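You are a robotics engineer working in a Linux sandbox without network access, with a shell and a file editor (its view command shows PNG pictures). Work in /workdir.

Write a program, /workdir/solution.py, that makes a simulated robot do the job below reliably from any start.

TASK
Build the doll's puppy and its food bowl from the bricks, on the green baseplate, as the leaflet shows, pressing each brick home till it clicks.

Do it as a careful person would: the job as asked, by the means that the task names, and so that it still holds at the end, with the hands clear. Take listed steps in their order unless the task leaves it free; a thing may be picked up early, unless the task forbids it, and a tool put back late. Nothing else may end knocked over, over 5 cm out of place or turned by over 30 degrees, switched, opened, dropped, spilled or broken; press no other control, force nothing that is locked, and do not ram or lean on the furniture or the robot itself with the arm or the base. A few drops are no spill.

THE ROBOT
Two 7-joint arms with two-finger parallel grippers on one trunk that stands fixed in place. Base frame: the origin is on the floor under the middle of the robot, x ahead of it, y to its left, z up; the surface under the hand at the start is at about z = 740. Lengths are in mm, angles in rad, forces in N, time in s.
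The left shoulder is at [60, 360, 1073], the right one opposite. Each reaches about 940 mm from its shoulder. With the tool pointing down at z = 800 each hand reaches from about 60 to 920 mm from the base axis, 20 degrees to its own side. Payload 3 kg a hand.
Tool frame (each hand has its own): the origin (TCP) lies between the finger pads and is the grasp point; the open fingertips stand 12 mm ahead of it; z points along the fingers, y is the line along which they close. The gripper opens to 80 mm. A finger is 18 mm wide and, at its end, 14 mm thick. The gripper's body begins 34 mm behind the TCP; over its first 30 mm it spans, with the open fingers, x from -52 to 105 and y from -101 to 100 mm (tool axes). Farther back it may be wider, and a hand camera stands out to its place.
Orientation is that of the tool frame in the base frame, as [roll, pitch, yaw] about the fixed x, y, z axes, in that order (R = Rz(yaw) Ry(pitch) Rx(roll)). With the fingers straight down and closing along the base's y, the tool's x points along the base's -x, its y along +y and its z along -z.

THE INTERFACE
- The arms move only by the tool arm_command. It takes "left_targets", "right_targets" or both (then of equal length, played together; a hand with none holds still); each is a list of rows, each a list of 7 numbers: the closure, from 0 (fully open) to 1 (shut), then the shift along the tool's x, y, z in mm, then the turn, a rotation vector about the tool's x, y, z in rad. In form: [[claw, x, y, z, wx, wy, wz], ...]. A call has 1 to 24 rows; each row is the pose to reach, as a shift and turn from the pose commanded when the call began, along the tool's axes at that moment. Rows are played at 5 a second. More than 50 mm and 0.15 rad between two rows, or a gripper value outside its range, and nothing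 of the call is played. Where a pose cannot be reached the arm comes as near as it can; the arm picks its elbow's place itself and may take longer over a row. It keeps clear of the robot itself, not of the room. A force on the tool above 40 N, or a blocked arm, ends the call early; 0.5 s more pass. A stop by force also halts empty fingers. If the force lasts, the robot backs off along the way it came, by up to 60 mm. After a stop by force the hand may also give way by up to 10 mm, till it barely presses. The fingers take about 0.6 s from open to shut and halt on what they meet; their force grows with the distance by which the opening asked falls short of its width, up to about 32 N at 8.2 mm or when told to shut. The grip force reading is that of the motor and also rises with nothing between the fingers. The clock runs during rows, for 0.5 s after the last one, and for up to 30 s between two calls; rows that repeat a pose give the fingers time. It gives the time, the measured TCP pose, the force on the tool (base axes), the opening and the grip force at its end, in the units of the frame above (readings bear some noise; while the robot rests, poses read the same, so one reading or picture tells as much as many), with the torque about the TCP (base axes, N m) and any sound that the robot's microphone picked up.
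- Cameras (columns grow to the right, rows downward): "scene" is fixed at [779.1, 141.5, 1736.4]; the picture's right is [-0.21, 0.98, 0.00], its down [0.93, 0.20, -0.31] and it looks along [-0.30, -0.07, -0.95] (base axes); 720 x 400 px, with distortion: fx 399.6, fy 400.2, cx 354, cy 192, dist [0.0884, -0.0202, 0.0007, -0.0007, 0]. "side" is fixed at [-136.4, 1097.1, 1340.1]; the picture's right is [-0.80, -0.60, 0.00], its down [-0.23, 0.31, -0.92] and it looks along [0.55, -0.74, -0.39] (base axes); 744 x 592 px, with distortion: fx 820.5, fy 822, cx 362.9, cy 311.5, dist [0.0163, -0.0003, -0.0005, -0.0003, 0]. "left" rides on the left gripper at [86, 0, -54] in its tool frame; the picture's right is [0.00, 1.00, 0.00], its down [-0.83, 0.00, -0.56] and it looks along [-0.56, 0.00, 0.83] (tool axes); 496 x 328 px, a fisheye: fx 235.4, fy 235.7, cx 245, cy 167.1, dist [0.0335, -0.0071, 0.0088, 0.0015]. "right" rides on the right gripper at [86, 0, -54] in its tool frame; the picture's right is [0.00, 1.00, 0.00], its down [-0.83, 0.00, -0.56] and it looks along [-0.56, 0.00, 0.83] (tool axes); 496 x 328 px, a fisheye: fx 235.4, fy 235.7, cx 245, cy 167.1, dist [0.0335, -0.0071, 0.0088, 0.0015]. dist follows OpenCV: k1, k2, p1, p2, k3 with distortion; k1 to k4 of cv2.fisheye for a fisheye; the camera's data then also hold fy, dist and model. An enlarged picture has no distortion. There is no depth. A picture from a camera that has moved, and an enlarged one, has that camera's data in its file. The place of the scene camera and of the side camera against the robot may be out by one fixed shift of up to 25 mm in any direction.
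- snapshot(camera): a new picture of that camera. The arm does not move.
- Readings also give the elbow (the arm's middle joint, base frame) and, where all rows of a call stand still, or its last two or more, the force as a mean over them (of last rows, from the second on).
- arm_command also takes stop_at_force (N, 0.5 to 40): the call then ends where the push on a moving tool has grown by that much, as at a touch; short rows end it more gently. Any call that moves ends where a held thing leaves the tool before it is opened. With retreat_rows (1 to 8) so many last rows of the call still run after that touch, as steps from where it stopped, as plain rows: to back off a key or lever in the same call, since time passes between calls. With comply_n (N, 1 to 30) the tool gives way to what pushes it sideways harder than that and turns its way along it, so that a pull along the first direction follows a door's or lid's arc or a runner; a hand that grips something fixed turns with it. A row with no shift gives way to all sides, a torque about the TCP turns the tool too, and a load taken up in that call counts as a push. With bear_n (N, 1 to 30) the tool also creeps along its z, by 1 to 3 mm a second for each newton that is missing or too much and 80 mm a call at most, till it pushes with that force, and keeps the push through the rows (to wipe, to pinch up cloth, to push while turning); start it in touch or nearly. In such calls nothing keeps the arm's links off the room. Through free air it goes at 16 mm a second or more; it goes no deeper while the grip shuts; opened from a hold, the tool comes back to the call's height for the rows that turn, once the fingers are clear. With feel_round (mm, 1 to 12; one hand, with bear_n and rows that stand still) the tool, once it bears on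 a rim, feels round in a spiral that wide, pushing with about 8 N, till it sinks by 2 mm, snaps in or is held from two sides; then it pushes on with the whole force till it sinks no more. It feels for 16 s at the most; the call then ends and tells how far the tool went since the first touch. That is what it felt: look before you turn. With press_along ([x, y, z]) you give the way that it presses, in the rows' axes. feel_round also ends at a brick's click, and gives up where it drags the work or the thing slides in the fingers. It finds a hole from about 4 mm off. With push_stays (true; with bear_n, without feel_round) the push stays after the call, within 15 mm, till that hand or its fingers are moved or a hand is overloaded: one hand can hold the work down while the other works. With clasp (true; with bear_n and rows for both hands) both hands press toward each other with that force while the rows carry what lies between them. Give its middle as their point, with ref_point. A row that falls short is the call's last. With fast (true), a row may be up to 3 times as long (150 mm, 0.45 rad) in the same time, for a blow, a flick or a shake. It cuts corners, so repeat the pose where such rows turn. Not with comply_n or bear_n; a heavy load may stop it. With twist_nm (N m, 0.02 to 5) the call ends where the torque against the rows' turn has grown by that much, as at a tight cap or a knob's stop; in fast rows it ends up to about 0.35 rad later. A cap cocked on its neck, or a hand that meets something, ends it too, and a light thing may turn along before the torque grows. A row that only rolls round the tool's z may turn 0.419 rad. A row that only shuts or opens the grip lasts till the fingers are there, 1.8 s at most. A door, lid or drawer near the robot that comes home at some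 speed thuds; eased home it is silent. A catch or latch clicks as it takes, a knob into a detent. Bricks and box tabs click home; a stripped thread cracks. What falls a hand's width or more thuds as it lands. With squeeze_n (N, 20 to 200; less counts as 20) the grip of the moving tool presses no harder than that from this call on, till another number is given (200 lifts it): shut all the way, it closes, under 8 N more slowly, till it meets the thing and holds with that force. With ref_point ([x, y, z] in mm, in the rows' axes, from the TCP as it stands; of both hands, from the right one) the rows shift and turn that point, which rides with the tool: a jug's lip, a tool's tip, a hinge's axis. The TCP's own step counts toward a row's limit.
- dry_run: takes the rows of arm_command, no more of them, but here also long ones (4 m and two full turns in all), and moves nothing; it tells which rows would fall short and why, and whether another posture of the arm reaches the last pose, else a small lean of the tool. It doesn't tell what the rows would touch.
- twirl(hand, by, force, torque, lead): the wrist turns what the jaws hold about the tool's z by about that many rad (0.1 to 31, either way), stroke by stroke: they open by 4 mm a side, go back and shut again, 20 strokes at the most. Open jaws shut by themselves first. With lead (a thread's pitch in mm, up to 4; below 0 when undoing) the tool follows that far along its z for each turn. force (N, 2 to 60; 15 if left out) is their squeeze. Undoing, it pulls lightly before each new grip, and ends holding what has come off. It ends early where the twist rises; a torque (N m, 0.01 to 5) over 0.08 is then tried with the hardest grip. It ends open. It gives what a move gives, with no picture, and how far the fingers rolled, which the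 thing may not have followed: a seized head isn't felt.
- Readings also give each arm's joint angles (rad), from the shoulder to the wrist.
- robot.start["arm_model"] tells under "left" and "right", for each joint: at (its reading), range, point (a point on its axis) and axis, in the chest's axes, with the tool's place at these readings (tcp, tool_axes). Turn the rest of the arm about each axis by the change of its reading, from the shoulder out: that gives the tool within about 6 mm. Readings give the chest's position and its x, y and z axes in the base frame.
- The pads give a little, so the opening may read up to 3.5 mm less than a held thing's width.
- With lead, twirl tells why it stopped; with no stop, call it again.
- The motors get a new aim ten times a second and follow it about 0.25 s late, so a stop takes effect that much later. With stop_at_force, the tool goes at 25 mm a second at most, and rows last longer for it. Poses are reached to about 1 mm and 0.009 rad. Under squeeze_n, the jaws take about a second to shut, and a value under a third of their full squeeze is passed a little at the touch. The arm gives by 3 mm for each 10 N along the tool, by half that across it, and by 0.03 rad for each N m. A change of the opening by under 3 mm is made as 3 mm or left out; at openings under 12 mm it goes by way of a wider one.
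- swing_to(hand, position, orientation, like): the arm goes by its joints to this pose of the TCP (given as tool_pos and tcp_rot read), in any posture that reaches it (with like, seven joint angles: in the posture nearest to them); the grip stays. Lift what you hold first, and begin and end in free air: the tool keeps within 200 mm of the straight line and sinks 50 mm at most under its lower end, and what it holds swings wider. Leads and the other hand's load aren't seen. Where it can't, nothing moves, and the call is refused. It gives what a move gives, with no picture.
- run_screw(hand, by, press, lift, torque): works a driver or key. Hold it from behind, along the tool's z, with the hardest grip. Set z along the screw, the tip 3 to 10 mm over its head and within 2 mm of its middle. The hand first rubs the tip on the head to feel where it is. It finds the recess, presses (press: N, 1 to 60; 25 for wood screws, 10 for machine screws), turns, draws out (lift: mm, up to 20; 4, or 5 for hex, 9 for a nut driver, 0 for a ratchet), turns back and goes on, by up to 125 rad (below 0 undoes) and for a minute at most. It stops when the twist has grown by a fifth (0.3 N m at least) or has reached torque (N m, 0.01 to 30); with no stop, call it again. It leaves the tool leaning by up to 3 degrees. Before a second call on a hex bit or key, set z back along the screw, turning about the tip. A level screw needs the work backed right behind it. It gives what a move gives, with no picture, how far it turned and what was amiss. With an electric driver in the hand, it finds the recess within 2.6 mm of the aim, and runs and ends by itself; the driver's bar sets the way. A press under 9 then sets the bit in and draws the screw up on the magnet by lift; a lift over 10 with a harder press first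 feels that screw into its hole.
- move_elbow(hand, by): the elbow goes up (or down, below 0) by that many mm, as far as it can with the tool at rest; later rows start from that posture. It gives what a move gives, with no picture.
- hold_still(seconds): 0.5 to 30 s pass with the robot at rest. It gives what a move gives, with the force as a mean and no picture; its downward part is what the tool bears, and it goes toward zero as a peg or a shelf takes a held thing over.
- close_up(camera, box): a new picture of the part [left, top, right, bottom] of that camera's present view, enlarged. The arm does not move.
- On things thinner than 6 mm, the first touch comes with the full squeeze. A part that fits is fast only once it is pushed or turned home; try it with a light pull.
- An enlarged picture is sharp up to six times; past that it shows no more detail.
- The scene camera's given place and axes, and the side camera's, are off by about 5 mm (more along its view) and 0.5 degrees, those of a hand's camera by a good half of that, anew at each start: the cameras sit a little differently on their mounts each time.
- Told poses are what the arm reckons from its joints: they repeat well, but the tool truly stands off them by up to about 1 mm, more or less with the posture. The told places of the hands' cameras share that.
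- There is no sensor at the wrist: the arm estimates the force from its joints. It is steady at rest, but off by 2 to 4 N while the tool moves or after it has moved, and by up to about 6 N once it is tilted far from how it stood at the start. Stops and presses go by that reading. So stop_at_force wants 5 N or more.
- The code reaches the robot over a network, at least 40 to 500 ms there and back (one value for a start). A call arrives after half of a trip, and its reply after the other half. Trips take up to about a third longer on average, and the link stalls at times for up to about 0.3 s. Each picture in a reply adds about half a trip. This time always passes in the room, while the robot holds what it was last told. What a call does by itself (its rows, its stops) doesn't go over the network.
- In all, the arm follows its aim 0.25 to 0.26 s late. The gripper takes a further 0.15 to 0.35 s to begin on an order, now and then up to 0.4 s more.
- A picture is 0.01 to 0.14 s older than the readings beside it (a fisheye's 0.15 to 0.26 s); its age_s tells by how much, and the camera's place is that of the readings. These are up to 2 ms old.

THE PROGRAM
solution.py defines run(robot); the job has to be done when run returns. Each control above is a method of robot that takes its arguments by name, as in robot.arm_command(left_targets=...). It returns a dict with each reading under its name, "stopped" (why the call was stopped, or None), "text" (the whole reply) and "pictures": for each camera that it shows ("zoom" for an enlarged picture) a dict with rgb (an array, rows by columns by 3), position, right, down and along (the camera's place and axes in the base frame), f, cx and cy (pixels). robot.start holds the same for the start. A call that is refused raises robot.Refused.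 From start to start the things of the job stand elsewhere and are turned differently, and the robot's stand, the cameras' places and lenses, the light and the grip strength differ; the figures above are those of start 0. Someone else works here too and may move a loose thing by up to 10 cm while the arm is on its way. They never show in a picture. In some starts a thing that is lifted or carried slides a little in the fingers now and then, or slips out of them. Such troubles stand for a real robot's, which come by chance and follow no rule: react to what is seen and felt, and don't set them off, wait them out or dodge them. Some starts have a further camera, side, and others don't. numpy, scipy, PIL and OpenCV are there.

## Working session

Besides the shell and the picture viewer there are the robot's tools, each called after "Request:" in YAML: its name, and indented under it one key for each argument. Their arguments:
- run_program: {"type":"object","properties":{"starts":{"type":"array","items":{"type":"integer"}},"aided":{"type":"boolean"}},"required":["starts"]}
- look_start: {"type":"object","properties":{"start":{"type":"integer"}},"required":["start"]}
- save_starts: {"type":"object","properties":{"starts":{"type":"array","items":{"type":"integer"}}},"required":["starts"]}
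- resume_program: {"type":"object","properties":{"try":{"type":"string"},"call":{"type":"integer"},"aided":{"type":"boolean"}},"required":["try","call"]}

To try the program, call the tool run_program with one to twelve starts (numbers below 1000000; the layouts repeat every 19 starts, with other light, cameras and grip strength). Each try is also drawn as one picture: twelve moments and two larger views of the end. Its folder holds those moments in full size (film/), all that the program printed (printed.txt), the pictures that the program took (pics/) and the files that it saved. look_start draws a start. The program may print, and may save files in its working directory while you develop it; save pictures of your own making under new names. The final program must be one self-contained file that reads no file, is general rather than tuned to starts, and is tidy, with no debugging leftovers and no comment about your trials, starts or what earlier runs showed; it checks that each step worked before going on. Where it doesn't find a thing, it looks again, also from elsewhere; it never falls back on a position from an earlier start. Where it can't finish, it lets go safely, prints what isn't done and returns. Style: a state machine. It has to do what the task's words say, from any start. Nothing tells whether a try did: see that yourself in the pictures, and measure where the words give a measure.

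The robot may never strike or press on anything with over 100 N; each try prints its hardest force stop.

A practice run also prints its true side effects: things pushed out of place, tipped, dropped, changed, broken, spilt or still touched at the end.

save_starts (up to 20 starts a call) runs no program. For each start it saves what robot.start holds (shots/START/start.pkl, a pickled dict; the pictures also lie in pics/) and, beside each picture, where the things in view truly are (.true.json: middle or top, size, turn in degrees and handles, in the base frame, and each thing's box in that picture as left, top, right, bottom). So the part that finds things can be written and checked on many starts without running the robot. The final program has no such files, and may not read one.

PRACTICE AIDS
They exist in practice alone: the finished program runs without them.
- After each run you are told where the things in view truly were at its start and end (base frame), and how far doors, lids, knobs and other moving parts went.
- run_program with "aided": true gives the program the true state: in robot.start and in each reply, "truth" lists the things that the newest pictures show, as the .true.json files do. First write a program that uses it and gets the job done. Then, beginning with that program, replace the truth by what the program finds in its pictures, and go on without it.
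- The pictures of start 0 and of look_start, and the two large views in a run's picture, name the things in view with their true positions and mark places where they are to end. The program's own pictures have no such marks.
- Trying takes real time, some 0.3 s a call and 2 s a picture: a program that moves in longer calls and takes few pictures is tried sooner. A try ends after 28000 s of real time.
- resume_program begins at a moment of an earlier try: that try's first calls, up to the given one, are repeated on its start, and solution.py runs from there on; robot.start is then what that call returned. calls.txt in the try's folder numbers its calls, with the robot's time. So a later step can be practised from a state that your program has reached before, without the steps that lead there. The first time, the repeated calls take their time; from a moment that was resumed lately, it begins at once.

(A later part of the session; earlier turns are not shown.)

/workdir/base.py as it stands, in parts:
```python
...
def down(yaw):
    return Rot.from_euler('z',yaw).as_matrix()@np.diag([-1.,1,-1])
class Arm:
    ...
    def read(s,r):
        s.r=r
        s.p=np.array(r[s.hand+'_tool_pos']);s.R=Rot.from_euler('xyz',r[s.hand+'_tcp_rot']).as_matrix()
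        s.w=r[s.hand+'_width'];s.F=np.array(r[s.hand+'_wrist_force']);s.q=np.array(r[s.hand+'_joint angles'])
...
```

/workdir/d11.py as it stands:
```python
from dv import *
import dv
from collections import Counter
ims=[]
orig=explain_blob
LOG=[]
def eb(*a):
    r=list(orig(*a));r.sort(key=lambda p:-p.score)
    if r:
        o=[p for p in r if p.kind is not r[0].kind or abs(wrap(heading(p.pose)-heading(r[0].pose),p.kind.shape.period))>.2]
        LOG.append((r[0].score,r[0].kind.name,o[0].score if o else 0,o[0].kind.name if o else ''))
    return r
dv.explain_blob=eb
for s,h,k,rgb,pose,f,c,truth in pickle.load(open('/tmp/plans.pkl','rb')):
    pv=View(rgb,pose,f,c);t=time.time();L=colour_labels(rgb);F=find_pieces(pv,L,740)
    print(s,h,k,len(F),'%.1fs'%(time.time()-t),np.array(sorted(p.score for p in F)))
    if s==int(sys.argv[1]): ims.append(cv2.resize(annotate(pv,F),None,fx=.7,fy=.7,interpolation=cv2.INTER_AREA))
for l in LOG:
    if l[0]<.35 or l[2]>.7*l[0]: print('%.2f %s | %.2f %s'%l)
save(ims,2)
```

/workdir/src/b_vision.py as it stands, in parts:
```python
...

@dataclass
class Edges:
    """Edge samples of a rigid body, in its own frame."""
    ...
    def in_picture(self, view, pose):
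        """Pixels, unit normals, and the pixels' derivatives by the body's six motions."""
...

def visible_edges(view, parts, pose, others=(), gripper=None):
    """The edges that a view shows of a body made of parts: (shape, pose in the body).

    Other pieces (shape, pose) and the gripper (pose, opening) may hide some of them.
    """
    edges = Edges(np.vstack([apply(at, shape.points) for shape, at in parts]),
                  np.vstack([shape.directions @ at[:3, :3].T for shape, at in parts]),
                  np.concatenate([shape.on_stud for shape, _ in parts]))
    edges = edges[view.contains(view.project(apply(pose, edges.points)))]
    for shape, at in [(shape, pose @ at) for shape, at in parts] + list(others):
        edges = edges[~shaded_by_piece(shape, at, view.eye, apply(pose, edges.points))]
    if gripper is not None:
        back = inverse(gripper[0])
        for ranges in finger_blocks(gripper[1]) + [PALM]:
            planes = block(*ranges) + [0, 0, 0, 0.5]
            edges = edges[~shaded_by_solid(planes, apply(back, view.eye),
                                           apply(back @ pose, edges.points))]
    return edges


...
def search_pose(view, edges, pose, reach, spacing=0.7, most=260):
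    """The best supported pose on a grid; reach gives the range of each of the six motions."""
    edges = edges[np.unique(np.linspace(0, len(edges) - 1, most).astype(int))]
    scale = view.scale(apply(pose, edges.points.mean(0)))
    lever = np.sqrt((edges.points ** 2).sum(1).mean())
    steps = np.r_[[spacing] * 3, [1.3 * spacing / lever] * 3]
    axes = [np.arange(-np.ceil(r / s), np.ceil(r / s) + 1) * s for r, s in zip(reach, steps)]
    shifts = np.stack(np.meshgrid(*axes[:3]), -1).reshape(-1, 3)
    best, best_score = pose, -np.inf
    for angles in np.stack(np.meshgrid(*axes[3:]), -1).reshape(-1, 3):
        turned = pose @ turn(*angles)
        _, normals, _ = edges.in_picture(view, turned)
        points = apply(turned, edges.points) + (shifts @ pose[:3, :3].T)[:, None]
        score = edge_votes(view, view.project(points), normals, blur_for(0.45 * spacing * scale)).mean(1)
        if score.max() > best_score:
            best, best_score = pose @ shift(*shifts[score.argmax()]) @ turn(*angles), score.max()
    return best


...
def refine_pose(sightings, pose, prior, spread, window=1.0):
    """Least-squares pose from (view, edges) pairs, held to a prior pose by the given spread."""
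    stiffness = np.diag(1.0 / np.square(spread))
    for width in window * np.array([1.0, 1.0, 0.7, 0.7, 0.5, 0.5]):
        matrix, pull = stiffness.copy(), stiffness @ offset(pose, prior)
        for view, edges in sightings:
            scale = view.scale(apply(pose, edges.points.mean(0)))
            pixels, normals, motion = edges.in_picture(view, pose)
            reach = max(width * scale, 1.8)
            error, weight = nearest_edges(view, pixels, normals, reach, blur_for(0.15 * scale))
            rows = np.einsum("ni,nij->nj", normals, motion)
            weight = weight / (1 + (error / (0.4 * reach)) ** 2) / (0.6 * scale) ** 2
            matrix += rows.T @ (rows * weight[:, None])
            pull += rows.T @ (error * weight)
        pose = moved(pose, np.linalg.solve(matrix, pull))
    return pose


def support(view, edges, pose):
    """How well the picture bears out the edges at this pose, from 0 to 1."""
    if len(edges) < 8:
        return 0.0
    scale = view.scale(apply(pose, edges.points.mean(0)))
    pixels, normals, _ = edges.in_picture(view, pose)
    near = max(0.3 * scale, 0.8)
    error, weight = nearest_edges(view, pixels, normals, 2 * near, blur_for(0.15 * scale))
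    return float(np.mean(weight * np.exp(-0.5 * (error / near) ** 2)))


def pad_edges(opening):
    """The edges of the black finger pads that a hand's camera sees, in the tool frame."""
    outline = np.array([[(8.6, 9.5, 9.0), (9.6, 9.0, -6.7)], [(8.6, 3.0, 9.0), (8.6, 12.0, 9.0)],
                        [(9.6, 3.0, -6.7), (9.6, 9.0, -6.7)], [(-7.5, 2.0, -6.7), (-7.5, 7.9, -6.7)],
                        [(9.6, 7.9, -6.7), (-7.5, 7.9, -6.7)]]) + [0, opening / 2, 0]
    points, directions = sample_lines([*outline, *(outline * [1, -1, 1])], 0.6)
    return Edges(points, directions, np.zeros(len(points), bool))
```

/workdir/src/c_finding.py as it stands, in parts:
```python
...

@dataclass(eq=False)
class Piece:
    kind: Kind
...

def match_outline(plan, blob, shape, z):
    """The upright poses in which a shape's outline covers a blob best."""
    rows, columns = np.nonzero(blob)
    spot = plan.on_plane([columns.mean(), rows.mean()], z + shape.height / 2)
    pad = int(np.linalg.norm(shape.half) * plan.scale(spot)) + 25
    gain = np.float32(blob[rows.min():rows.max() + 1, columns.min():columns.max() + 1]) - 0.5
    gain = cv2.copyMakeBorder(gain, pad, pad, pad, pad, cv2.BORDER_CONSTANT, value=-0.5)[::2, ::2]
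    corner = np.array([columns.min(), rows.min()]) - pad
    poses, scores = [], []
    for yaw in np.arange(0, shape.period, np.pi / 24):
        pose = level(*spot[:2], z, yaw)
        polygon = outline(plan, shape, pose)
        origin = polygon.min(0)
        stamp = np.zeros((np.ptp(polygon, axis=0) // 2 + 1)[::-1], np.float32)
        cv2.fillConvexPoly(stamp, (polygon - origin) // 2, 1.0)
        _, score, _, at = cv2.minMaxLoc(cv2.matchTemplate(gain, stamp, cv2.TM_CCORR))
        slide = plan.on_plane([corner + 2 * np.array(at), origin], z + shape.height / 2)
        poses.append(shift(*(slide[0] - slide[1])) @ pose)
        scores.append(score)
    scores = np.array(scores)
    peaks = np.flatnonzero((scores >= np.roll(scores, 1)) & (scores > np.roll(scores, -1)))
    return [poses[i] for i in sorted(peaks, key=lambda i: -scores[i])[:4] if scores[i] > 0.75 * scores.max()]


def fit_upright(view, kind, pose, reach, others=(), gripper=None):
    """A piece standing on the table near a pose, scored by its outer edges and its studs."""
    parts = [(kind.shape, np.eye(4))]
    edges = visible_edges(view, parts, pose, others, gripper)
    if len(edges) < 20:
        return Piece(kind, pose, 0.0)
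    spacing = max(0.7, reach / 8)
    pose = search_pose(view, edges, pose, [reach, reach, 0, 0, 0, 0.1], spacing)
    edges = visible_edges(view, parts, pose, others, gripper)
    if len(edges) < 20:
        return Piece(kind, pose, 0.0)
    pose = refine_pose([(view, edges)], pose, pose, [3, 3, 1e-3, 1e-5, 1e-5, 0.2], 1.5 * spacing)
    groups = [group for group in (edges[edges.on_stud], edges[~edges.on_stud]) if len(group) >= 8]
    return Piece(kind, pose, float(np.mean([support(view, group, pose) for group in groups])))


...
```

View /workdir/v/m.png

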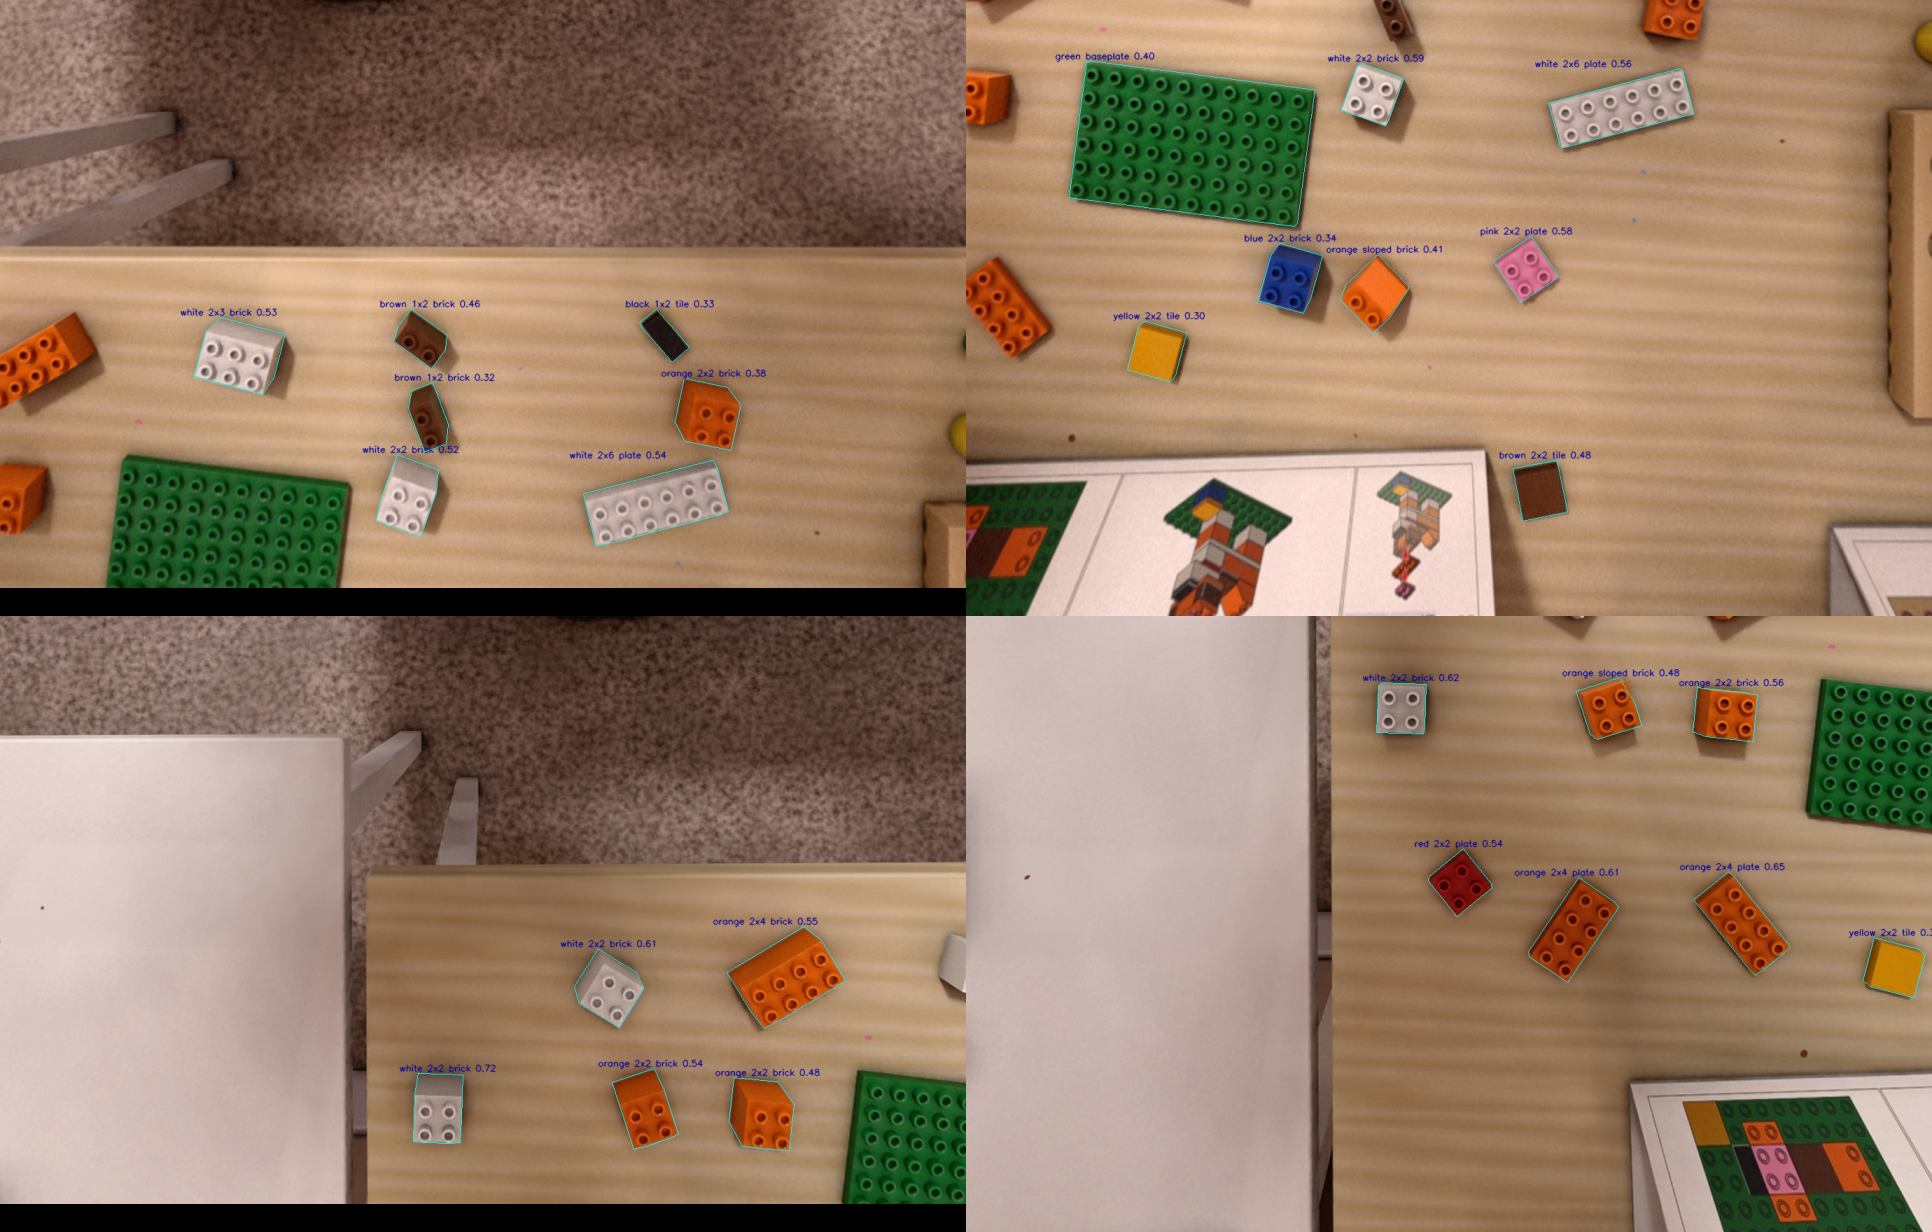

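```bash
cd /workdir; cat > src/a_model.py <<'E'
"""Builds the doll's puppy and its food bowl from bricks on the green baseplate.

The hand cameras find the pieces by colour and by fitting the edges of their
known shapes.  Every piece is picked, lined up with its seat in one picture that
shows both, pressed until it clicks and then looked at again.  Lengths are in mm,
angles in rad, and a pose is a 4 x 4 matrix in the robot's base frame.
"""
from collections import Counter
from dataclasses import dataclass
from enum import Enum, auto
from itertools import product

import cv2
import numpy as np
from scipy.spatial import cKDTree
from scipy.spatial.transform import Rotation

# ---------------------------------------------------------------- geometry

QUARTER = np.pi / 2
FINGERS_DOWN = np.diag([-1.0, 1.0, -1.0, 1.0])


def shift(x=0.0, y=0.0, z=0.0):
    pose = np.eye(4)
    pose[:3, 3] = x, y, z
    return pose


def turn(x=0.0, y=0.0, z=0.0):
    pose = np.eye(4)
    pose[:3, :3] = cv2.Rodrigues(np.array([x, y, z], float))[0]
    return pose


def level(x, y, z, yaw):
    return shift(x, y, z) @ turn(z=yaw)


def inverse(pose):
    back = np.eye(4)
    back[:3, :3] = pose[:3, :3].T
    back[:3, 3] = -pose[:3, :3].T @ pose[:3, 3]
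    return back


def apply(pose, points):
    return np.asarray(points, float) @ pose[:3, :3].T + pose[:3, 3]


def offset(start, end):
    """Shift and rotation vector from one pose to another, in the first one's axes."""
    step = inverse(start) @ end
    return np.r_[step[:3, 3], Rotation.from_matrix(step[:3, :3]).as_rotvec()]


def moved(pose, step):
    return pose @ shift(*step[:3]) @ turn(*step[3:])


def raised(pose, height):
    return shift(z=height) @ pose


def heading(pose):
    """The turn about the vertical of a piece, or of a tool that points down."""
    return np.arctan2(-pose[0, 1], pose[1, 1])


def levelled(pose, z):
    return level(*pose[:2, 3], z, heading(pose))


def wrap(angle, period=2 * np.pi):
    return (angle + period / 2) % period - period / 2


def apart(a, b):
    """Horizontal distance between two poses."""
    return float(np.hypot(*(a[:2, 3] - b[:2, 3])))


def block(x, y, z):
    """The bounding planes (normal, distance) of a box with the given ranges."""
    return np.array([[-1, 0, 0, -x[0]], [1, 0, 0, x[1]], [0, -1, 0, -y[0]],
                     [0, 1, 0, y[1]], [0, 0, -1, -z[0]], [0, 0, 1, z[1]]], float)


@dataclass
class Edges:
    """Edge samples of a rigid body, in its own frame."""
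    points: np.ndarray
    directions: np.ndarray
    on_stud: np.ndarray

    @classmethod
    def along(cls, lines, spacing):
        points, directions = [], []
        for a, b in np.asarray(lines, float):
            length = np.linalg.norm(b - a)
            count = max(2, int(length / spacing))
            points.append(a + np.outer((np.arange(count) + 0.7) / (count + 0.4), b - a))
            directions.append(np.tile((b - a) / length, (count, 1)))
        return cls(np.vstack(points), np.vstack(directions), np.zeros(sum(map(len, points)), bool))

    @classmethod
    def round_studs(cls, centres, z):
        angle = np.arange(12) * np.pi / 6 + 0.13
        ring = np.c_[np.cos(angle), np.sin(angle), 0 * angle]
        points = np.reshape([ring * radius + [x, y, z] for x, y in centres
                             for radius in (STUD_RADIUS, BORE_RADIUS)], (-1, 3))
        directions = np.tile(ring[:, [1, 0, 2]] * [-1, 1, 0], (2 * len(centres), 1))
        return cls(points, directions, np.ones(len(points), bool))

    @classmethod
    def joined(cls, parts):
        return cls(*(np.concatenate([getattr(part, name) for part in parts])
                     for name in ("points", "directions", "on_stud")))

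    def __len__(self):
        return len(self.points)

    def __getitem__(self, pick):
        return Edges(self.points[pick], self.directions[pick], self.on_stud[pick])

    def placed(self, pose):
        return Edges(apply(pose, self.points), self.directions @ pose[:3, :3].T, self.on_stud)


# ---------------------------------------------------------------- the bricks and the leaflet's plan

PITCH, BRICK, PLATE = 16.0, 19.2, 6.4
STUD_HEIGHT, STUD_RADIUS, BORE_RADIUS = 4.3, 4.7, 2.9
PLAY = 0.1
SLOPE_LIP = 3.2


class Shape:
    """A piece's body, studs and edges; the origin is the middle of its underside."""

    def __init__(self, long, wide, height, form="studded"):
        self.half = np.array([long, wide]) * PITCH / 2 - PLAY
        self.height, self.area = height, long * wide * PITCH ** 2
        self.period = 2 * np.pi if form == "sloped" else QUARTER if long == wide else np.pi
        a, b = self.half
        grid = (np.array(list(product(range(long), range(wide)))) - [(long - 1) / 2, (wide - 1) / 2]) * PITCH
        count = wide * {"studded": long, "sloped": 1, "smooth": 0}[form]
        self.studs = grid[:count]
        self.top = height + (STUD_HEIGHT if count else 0.0)
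        self.planes = block((-a, a), (-b, b), (0, height))
        profile = [(-a, 0), (a, 0), (a, height), (-a, height)]
        if form == "sloped":
            profile[2:3] = [(a, SLOPE_LIP), (0, height)]
            normal = np.array([height - SLOPE_LIP, 0, a]) / np.hypot(height - SLOPE_LIP, a)
            self.planes = np.vstack([self.planes, np.r_[normal, normal[2] * height]])
        lines = [((x, -b, z), (x, b, z)) for x, z in profile]
        lines += [((x, y, z), (x2, y, z2)) for y in (-b, b)
                  for (x, z), (x2, z2) in zip(profile, profile[1:] + profile[:1])]
        rims = Edges.round_studs(self.studs, self.top)
        self.edges = Edges.joined([Edges.along(lines, 1.5), rims])
        self.absent_studs = Edges.round_studs(grid[count:], height + STUD_HEIGHT)
        self.hull = np.vstack([np.reshape(lines, (-1, 3)), rims.points])
        self.surface = np.vstack([Edges.along(lines, 4.0).points, np.reshape(lines, (-1, 3)),
                                  rims.points[::3]])


E
python3 - <<'E'
import subprocess
old=open('/workdir/src/b_vision.py').read()
E
cat >> src/a_model.py <<'E'
@dataclass(frozen=True, eq=False)
class Kind:
    name: str
    colour: str
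    shape: Shape


SQUARE_BRICK, SQUARE_PLATE = Shape(2, 2, BRICK), Shape(2, 2, PLATE)
SQUARE_TILE = Shape(2, 2, PLATE, "smooth")
BASEPLATE = Kind("green baseplate", "green", Shape(10, 6, PLATE))
WHITE_2X2 = Kind("white 2x2 brick", "white", SQUARE_BRICK)
WHITE_2X3 = Kind("white 2x3 brick", "white", Shape(3, 2, BRICK))
WHITE_2X6 = Kind("white 2x6 plate", "white", Shape(6, 2, PLATE))
ORANGE_2X2 = Kind("orange 2x2 brick", "orange", SQUARE_BRICK)
ORANGE_2X4 = Kind("orange 2x4 brick", "orange", Shape(4, 2, BRICK))
ORANGE_PLATE = Kind("orange 2x4 plate", "orange", Shape(4, 2, PLATE))
ORANGE_SLOPE = Kind("orange sloped brick", "orange", Shape(2, 2, BRICK, "sloped"))
BLUE_2X2 = Kind("blue 2x2 brick", "blue", SQUARE_BRICK)
YELLOW_TILE = Kind("yellow 2x2 tile", "yellow", SQUARE_TILE)
BROWN_TILE = Kind("brown 2x2 tile", "brown", SQUARE_TILE)
BROWN_1X2 = Kind("brown 1x2 brick", "brown", Shape(2, 1, BRICK))
BLACK_TILE = Kind("black 1x2 tile", "black", Shape(2, 1, PLATE, "smooth"))
RED_PLATE = Kind("red 2x2 plate", "red", SQUARE_PLATE)
PINK_PLATE = Kind("pink 2x2 plate", "pink", SQUARE_PLATE)


@dataclass(frozen=True, eq=False)
class Seat:
    """Where a piece belongs on the baseplate; its height is counted in plates."""
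    step: int
    kind: Kind
    x: float
    y: float
    plates: int
    crosswise: bool = False

    @property
    def pose(self):
        return level(self.x, self.y, self.plates * PLATE, QUARTER * self.crosswise)


# The puppy looks along the baseplate's +x, with the bowl at its right.
PLAN = [
    Seat(2, WHITE_2X2, -48, 0, 1), Seat(2, WHITE_2X2, 16, 0, 1),
    Seat(3, ORANGE_2X2, -48, 0, 4), Seat(3, ORANGE_2X2, 16, 0, 4),
    Seat(4, BLUE_2X2, 64, -32, 1), Seat(4, YELLOW_TILE, 64, -32, 4),
    Seat(5, WHITE_2X6, -16, 0, 7),
    Seat(6, ORANGE_2X4, -32, 0, 8), Seat(6, WHITE_2X2, 16, 0, 8),
    Seat(7, BROWN_TILE, -16, 0, 11), Seat(7, RED_PLATE, 16, 0, 11),
    Seat(7, ORANGE_SLOPE, -48, 0, 11),
    Seat(8, WHITE_2X3, 24, 0, 12),
    Seat(9, BLACK_TILE, 40, 0, 15, True), Seat(9, ORANGE_PLATE, 16, 0, 15, True),
    Seat(10, ORANGE_2X2, 16, 0, 16), Seat(10, BROWN_1X2, 16, 24, 16),
    Seat(10, BROWN_1X2, 16, -24, 16),
    Seat(11, ORANGE_PLATE, 16, 0, 19, True), Seat(11, PINK_PLATE, 16, 0, 20),
]
KINDS = [BASEPLATE, *dict.fromkeys(seat.kind for seat in PLAN)]


@dataclass(eq=False)
class Piece:
    kind: Kind
    pose: np.ndarray
    score: float = 1.0

    @property
    def body(self):
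        return self.kind.shape, self.pose


# ---------------------------------------------------------------- the gripper, in its tool frame

TIP = 12.0
WIDEST = 80.0
# Boxes, each given by its x, y and z ranges; a finger's y counts from its pad.
FINGER = [((-9.4, 9.4), (0, 14.5), (-7, TIP)), ((-10, 10), (8, 21), (-13, -4)),
          ((-10.5, 10.5), (12, 26.5), (-35, -13))]
PALM = ((-22, 22), (-101, 101), (-66, -34))
HOUSING = [((-30, 30), (-101, 101), (-112, -66)), ((-55, 0), (-15, 15), (-112, -45)),
           ((0, 106), (-18, 18), (-112, -50)), ((-48, 48), (-92, 48), (-170, -110)),
           ((-75, 75), (-75, 75), (-260, -150))]


def finger_blocks(opening):
    near = [(x, (opening / 2 + y[0], opening / 2 + y[1]), z) for x, y, z in FINGER]
    return near + [(x, (-y[1], -y[0]), z) for x, y, z in near]


def pad_edges(opening):
    """The edges of the black finger pads that a hand's camera sees."""
    lines = np.array([[(8.6, 9.5, 9.0), (9.6, 9.0, -6.7)], [(8.6, 3.0, 9.0), (8.6, 12.0, 9.0)],
                      [(9.6, 3.0, -6.7), (9.6, 9.0, -6.7)], [(-7.5, 2.0, -6.7), (-7.5, 7.9, -6.7)],
                      [(9.6, 7.9, -6.7), (-7.5, 7.9, -6.7)]]) + [0, opening / 2, 0]
    return Edges.along([*lines, *(lines * [1, -1, 1])], 0.6)


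E
python3 - <<'E'
s=open('/workdir/src/b_vision.py').read()
i=s.index('@dataclass\nclass Edges');j=s.index('def visible_edges')
s=s[:i]+'''def in_picture(view, edges, pose):
    """The edges' pixels, their unit normals, and the pixels' derivatives by the body's six motions."""
    to_camera = inverse(view.pose) @ pose
    local = apply(to_camera, edges.points)
    depth = np.maximum(local[:, 2], 1.0)
    flat = local[:, :2] / depth[:, None]
    axes = to_camera[:3, :3]
    by_shift = (axes[:2] - flat[:, :, None] * axes[2]) * (view.focal / depth)[:, None, None]
    by_turn = np.cross(edges.points[:, None, :], by_shift)
    along = np.einsum("nij,nj->ni", by_shift, edges.directions)
    normals = along[:, ::-1] * [1, -1] / (np.linalg.norm(along, axis=1, keepdims=True) + 1e-9)
    return view.centre + view.focal * flat, normals, np.concatenate([by_shift, by_turn], 2)


'''+s[j:]
s=s.replace('''    edges = Edges(np.vstack([apply(at, shape.points) for shape, at in parts]),
                  np.vstack([shape.directions @ at[:3, :3].T for shape, at in parts]),
                  np.concatenate([shape.on_stud for shape, _ in parts]))
''','''    edges = Edges.joined([shape.edges.placed(at) for shape, at in parts])
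''')
s=s.replace('edges.in_picture(view, turned)','in_picture(view, edges, turned)').replace('edges.in_picture(view, pose)','in_picture(view, edges, pose)')
s=s[:s.index('def pad_edges')]
s=s.replace("near = max(0.3 * scale, 0.8)","near = max(0.3 * scale, 1.1)")
open('/workdir/src/b_vision.py','w').write(s)
s=open('/workdir/src/c_finding.py').read()
i=s.index('@dataclass(eq=False)\nclass Piece');j=s.index('def match_outline')
s=s[:i]+s[j:]
s=s.replace('''    return Piece(kind, pose, float(np.mean([support(view, group, pose) for group in groups])))
''','''    score = np.mean([support(view, group, pose) for group in groups])
    return Piece(kind, pose, float(score * (1 - support(view, kind.shape.absent_studs, pose))))
''')
open('/workdir/src/c_finding.py','w').write(s)
E
sed -i 's/if l\[0\]<.35 or l\[2\]>.7\*l\[0\]/if l[0]>.2 and (l[0]<.4 or l[2]>.75*l[0])/' d11.py; python3 d11.py 0
```

```text
0 left 0 11 1.8s [0.44 0.54 0.62 0.62 0.66 0.67 0.67 0.69 0.69 0.71 0.72]
0 left 1 6 1.2s [0.27 0.53 0.54 0.56 0.64 0.71]
0 right 0 9 1.4s [0.27 0.42 0.45 0.51 0.57 0.58 0.59 0.67 0.67]
0 right 1 4 0.8s [0.43 0.45 0.57 0.6 ]
2 left 0 5 1.0s [0.55 0.58 0.6  0.61 0.66]
2 left 1 8 1.0s [0.42 0.5  0.54 0.57 0.64 0.69 0.7  0.76]
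2 right 0 7 0.9s [0.46 0.6  0.62 0.64 0.66 0.7  0.72]
2 right 1 6 1.2s [0.56 0.58 0.62 0.62 0.67 0.79]
8 left 0 10 1.6s [0.36 0.44 0.47 0.5  0.56 0.57 0.64 0.64 0.66 0.69]
8 left 1 7 1.3s [0.44 0.46 0.51 0.53 0.55 0.59 0.84]
8 right 0 6 1.0s [0.43 0.45 0.48 0.49 0.52 0.61]
8 right 1 4 1.1s [0.41 0.53 0.53 0.59]
18 left 0 7 1.4s [0.37 0.39 0.49 0.53 0.58 0.6  0.63]
18 left 1 8 1.3s [0.33 0.44 0.45 0.45 0.49 0.64 0.65 0.67]
18 right 0 5 1.0s [0.58 0.62 0.63 0.67 0.76]
18 right 1 7 1.1s [0.38 0.51 0.6  0.65 0.69 0.69 0.72]
0.23 brown 2x2 tile | 0.11 brown 1x2 brick
0.27 blue 2x2 brick | 0.10 blue 2x2 brick
0.27 orange sloped brick | 0.21 orange 2x2 brick
0.23 brown 2x2 tile | 0.09 black 1x2 tile
0.36 black 1x2 tile | 0.08 brown 1x2 brick
0.48 white 2x3 brick | 0.36 white 2x2 brick
0.24 orange 2x2 brick | 0.16 orange sloped brick
0.24 orange 2x2 brick | 0.18 orange sloped brick
0.37 black 1x2 tile | 0.15 brown 1x2 brick
0.39 brown 1x2 brick | 0.15 black 1x2 tile
0.33 yellow 2x2 tile | 0.00 
0.38 yellow 2x2 tile | 0.00 
```

```bash
cd /workdir; ls runs/004_start0/pics | head -8; ls runs/004_start0/pics | wc -l; du -sh runs/004_start0/pics; df -h . | tail -1; sed -n 1,30p runs/004_start0/calls.txt | cut -c1-170; grep -n -i "heard\|stopped\|dry\|short" runs/00[2-4]*/printed.txt | cut -c1-330 | head -14; cat e3.py | sed -n 1,60p
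```

```text
000_left.json
000_left.png
000_right.json
000_right.png
000_scene.json
000_scene.png
000_side.json
000_side.png
68
9.7M	runs/004_start0/pics
/dev/vda        252G  1.9G   80G   3% /
1 2.3 s arm_command
2 3.2 s arm_command
3 4.5 s arm_command
4 5.7 s hold_still
5 6.9 s hold_still
6 8.0 s arm_command
7 9.6 s arm_command
8 9.8 s close_up
9 11.1 s arm_command
10 12.0 s arm_command
11 12.2 s close_up
12 14.0 s arm_command
13 14.2 s close_up
14 15.8 s arm_command
15 16.0 s close_up
16 19.5 s arm_command
17 20.6 s arm_command
18 21.5 s arm_command
19 21.7 s close_up
20 23.4 s arm_command
21 23.6 s close_up
22 25.5 s arm_command
23 27.2 s arm_command
24 27.4 s close_up
25 29.4 s arm_command
26 30.7 s arm_command
27 30.9 s close_up
28 33.5 s arm_command
29 33.7 s close_up
30 35.0 s arm_command
runs/003_start0/printed.txt:45:zoom [100, 20, 400, 320] 288.0 236.7 241.4 (496, 496, 3) real 1.1 ['stopped', 'text', '1.22 times; it has an f, cx and cy of its own', 'truth', 'pictures']
runs/003_start0/printed.txt:46:zoom [120, 50, 220, 150] 940.1 596.1 560.9 (496, 496, 3) real 0.7 ['stopped', 'text', '3.99 times; it has an f, cx and cy of its own', 'truth', 'pictures']
runs/003_start0/printed.txt:47:zoom [120, 130, 220, 230] 1014.5 604.0 184.0 (496, 496, 3) real 0.7 ['stopped', 'text', '4.31 times; it has an f, cx and cy of its own', 'truth', 'pictures']
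runs/003_start0/printed.txt:48:zoom [120, 210, 220, 310] 863.6 581.3 -159.7 (496, 496, 3) real 0.7 ['stopped', 'text', '3.67 times; it has an f, cx and cy of its own', 'truth', 'pictures']
runs/003_start0/printed.txt:49:zoom [200, 50, 300, 150] 1045.2 222.6 571.8 (496, 496, 3) real 0.6 ['stopped', 'text', '4.44 times; it has an f, cx and cy of its own', 'truth', 'pictures']
runs/003_start0/printed.txt:50:zoom [200, 130, 300, 230] 1125.8 222.1 182.4 (496, 496, 3) real 0.7 ['stopped', 'text', '4.78 times; it has an f, cx and cy of its own', 'truth', 'pictures']
runs/003_start0/printed.txt:51:zoom [200, 210, 300, 310] 967.3 223.4 -177.8 (496, 496, 3) real 0.6 ['stopped', 'text', '4.11 times; it has an f, cx and cy of its own', 'truth', 'pictures']
runs/003_start0/printed.txt:52:zoom [280, 50, 380, 150] 905.4 -135.7 554.4 (496, 496, 3) real 0.6 ['stopped', 'text', '3.85 times; it has an f, cx and cy of its own', 'truth', 'pictures']
runs/003_start0/printed.txt:53:zoom [280, 130, 380, 230] 983.6 -147.4 185.1 (496, 496, 3) real 0.7 ['stopped', 'text', '4.18 times; it has an f, cx and cy of its own', 'truth', 'pictures']
runs/003_start0/printed.txt:54:zoom [280, 210, 380, 310] 843.3 -124.4 -156.4 (496, 496, 3) real 0.7 ['stopped', 'text', '3.58 times; it has an f, cx and cy of its own', 'truth', 'pictures']
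runs/003_start0/printed.txt:56:zoom [145, 60, 345, 260] 514.5 247.8 267.3 (496, 496, 3) real 0.9 ['stopped', 'text', '2.19 times; it has an f, cx and cy of its own', 'truth', 'pictures']
runs/003_start0/printed.txt:57:zoom [145, 160, 345, 328] 466.7 247.8 56.0 (496, 496, 3) real 0.8 ['stopped', 'text', '1.98 times; it has an f, cx and cy of its own', 'truth', 'pictures']
runs/003_start0/printed.txt:81:zoom [145, 160, 345, 328] 466.7 247.8 56.0 (496, 496, 3) real 0.6 ['stopped', 'text', '1.98 times; it has an f, cx and cy of its own', 'truth', 'pictures']
runs/003_start0/printed.txt:82:{'stopped': None, 'text': 'left hand would fall short: row 1 (row 1: the arm is stretched; short by 240.0 mm and 0.0 rad; no clear posture reaches the last pose from here)', 'left hand would fall short': 'row 1 (row 1: the arm is stretched; short by 240.0 mm and 0.0 rad; no clear posture reaches th
def run(robot):
    a=Arm(robot,'left')
    C=[a.p.copy(),a.R.copy()]
    def mv(p,R=None,hold=0,n=None,tag=''):
        R=C[1] if R is None else R
        d=C[1].T@(np.array(p)-C[0]);w=Rot.from_matrix(C[1].T@R).as_rotvec()
        n=n or int(max(1,np.ceil(np.linalg.norm(d)/40),np.ceil(np.linalg.norm(w)/.14)))
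        rows=[[0,*(d*i/n),*(w*i/n)] for i in range(1,n+1)];rows+=[rows[-1]]*hold
        r=robot.arm_command(left_targets=[[float(x) for x in q] for q in rows]);a.read(r)
        step=np.array(p)-C[0];C[0]=np.array(p,float);C[1]=R
        print(tag,'step',step,'n',n,'hold',hold,'err',a.p-C[0],'rot',1000*Rot.from_matrix(a.R@R.T).as_rotvec(),'F',a.F)
    mv([600,100,900],down(-1.5))
    mv([600,100,900]);mv([600,100,900],hold=5);mv([600,100,900])
    mv([600,100,850]);mv([600,100,850]);mv([600,100,850],hold=10)
    for ax in range(3):
        for s in (.3,.3,.3,.3,-.3,-.3,-.3,-.3,1,1,-1,-1,3,-3):
            e=np.zeros(3);e[ax]=s;mv(C[0]+e)
    for k in range(3):
        mv(C[0]+[0,0,20]);mv(C[0]-[0,0,10]);mv(C[0]-[0,0,5]);mv(C[0]-[0,0,5])
    for k in range(2):
        mv(C[0]+[0,0,20],hold=3);mv(C[0]-[0,0,10],n=5,hold=3);mv(C[0]-[0,0,5],n=5,hold=3);mv(C[0]-[0,0,5],n=5,hold=3)
    for s in (.005,.005,.005,-.005,-.005,-.005,.02,-.02):
        mv(C[0],Rot.from_euler('z',s).as_matrix()@C[1],tag='yaw %.3f'%s)
```

```bash
cd /workdir; grep -h -i "heard\|stopp\|^     |" runs/004*/printed.txt runs/002*/printed.txt| cut -c1-420 | head -12; grep -h -A3 "would fall short" runs/003_start0/printed.txt | cut -c1-700; sed -n 1,70p e2.py
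```

```text
cmd 1 {'stop_at_force': 5} t 4.5 p [479.9 119.6 752.3] rpy [3.141, 0.0, 3.142] F [-0.3  2.1  1. ] w 39.9 stopped in row 1 (left hand): the force on the tool passed its limit at 40 N (the readings are from after the stop); the commanded pose is now the measured one [] real 1.0
     | stops so far: 1, the hardest at 40 N | stopped in row 1 (left hand): the force on the tool passed its limit at 40 N (the readings are from after the stop); the commanded pose is now the measured one
     | stops so far: 1, the hardest at 40 N
     | stops so far: 1, the hardest at 40 N
cmd 1 {'stop_at_force': 5} t 23.4 p [516.8  47.1 767.2] rpy [-3.14, -0.002, 1.531] F [0.2 2.5 1.2] w 31.0 stopped in row 1 (left hand): the force on the tool changed by as much as was asked; the commanded pose now lies on the row's line, as far along as the tool got [] real 1.5
     | stops so far: 1, the hardest at 40 N | stopped in row 1 (left hand): the force on the tool changed by as much as was asked; the commanded pose now lies on the row's line, as far along as the tool got
     | stops so far: 1, the hardest at 40 N
     | heard: click | stops so far: 1, the hardest at 40 N
     | stops so far: 1, the hardest at 40 N
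     | stops so far: 1, the hardest at 40 N
     | stops so far: 1, the hardest at 40 N
     | stops so far: 1, the hardest at 40 N
{'stopped': None, 'text': 'left hand would fall short: row 1 (row 1: the arm is stretched; short by 240.0 mm and 0.0 rad; no clear posture reaches the last pose from here)', 'left hand would fall short': 'row 1 (row 1: the arm is stretched; short by 240.0 mm and 0.0 rad; no clear posture reaches the last pose from here)', 'truth': [{'name': 'green base plate', 'centre': [515.0, -1.0, 745.0], 'size': [160.0, 96.0, 11.0], 'yaw': -92.0, 'tilt': 0, 'foot_top_z': [740.0, 751.0]}, {'name': 'white two-by-two brick', 'centre': [478.0, -201.0, 752.0], 'size': [32.0, 32.0, 23.0], 'yaw': -103.0, 'tilt': 0, 'foot_top_z': [740.0, 763.0]}, {'name': 'white two-by-two brick', 'centre': [554.0, 225.0, 752.0]
taken
t: 16.2
left_tool_pos: [575.6, 157.8, 829.7]
def run(robot):
    a=Arm(robot,'left')
    T={}
    for t in robot.start['truth']: T.setdefault(t['name'],[]).append(t)
    b=T['green base plate'][0];by=np.radians(b['yaw']);bc=np.array(b['centre'])
    U=np.array([np.cos(by),np.sin(by),0]);V=np.array([-np.sin(by),np.cos(by),0])
    # table touch
    a.claw=.5
    a.go([480,120,800],down(0))
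    a.go([480,120,762],down(0))
    extra(a.go([480,120,745],down(0),stop_at_force=5))
    extra(robot.hold_still(seconds=.5));
    a.read(robot.hold_still(seconds=.5));print(a.p,a.F)
    a.go([480,120,830],down(0))
    def pick(t,yaw,h):
        c=np.array(t['centre']);a.claw=.35
        a.go([c[0],c[1],830],down(yaw))
        shot(a,c,35,'above')
        a.go([c[0],c[1],740+12+h],down(yaw))
        a.go([c[0],c[1],740+12+h],down(yaw))
        shot(a,c,35,'around')
        a.claw=1
        r=a.cmd([[1,0,0,0,0,0,0]]);extra(r);print('grasp',r['left_grasp_force'])
        shot(a,c,35,'shut')
        a.go([c[0],c[1],860],down(yaw))
        shot(a,a.p-[0,0,6],35,'held')
    def tru(r,p):
        for t in r['truth']:
            if np.linalg.norm(np.array(t['centre'])[:2]-p[:2])<25 or 'green' in t['name']: print('   T',t['name'],t['centre'],t['yaw'],t['tilt'])
    def place(u,v,z,h,yaw,off,mode):
        p=bc+u*U+v*V+off;p[2]=740+z+12+h
        a.go(p+[0,0,60],down(yaw))
        a.go(p+[0,0,10],down(yaw));a.go(p+[0,0,10],down(yaw))
        tru(shot(a,p-[0,0,15],40,'hover'),p)
        print('seat at',p)
        if mode==0:
            extra(a.go(p-[0,0,2],down(yaw),stop_at_force=5))
            tru(shot(a,p-[0,0,15],40,'touch'),p)
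            for f in (10,15,20,28):
                r=a.cmd([[1,0,0,0,0,0,0]]*5,bear_n=f);extra(r)
                if 'click' in r['text']:break
        elif mode==1:
            extra(a.go(p+[0,0,5],down(yaw)))
            r=a.cmd([[1,0,0,0,0,0,0]]*10,bear_n=25,feel_round=3);extra(r)
        else:
            for k in range(8):
                r=a.cmd([[1,0,0,4 if k==0 else 1.5,0,0,0]]);extra(r)
        tru(shot(a,p-[0,0,15],40,'pressed'),p)
        a.claw=.45
        extra(a.cmd([[.45,0,0,0,0,0,0]]))
        a.go(p+[0,0,70],down(yaw))
        tru(shot(a,p-[0,0,15],50,'done'),p)
    w=T['white two-by-two brick']
    pick(w[1],np.radians(w[1]['yaw']+90),6.5)
    place(-48,0,6.4,6.5,by,np.zeros(3),0)
    o=T['orange two-by-two brick']
    pick(o[0],np.radians(o[0]['yaw']-180),6.5)
    place(-48,0,25.6,6.5,by,np.zeros(3),2)
    pick(w[2],np.radians(w[2]['yaw']+90),6.5)
    place(16,0,6.4,6.5,by,np.array([2.5,0,0]),1)
    pick(o[1],np.radians(o[1]['yaw']-90),6.5)
    place(16,0,25.6,6.5,by,np.array([0,1.5,0]),0)
    dump()
```

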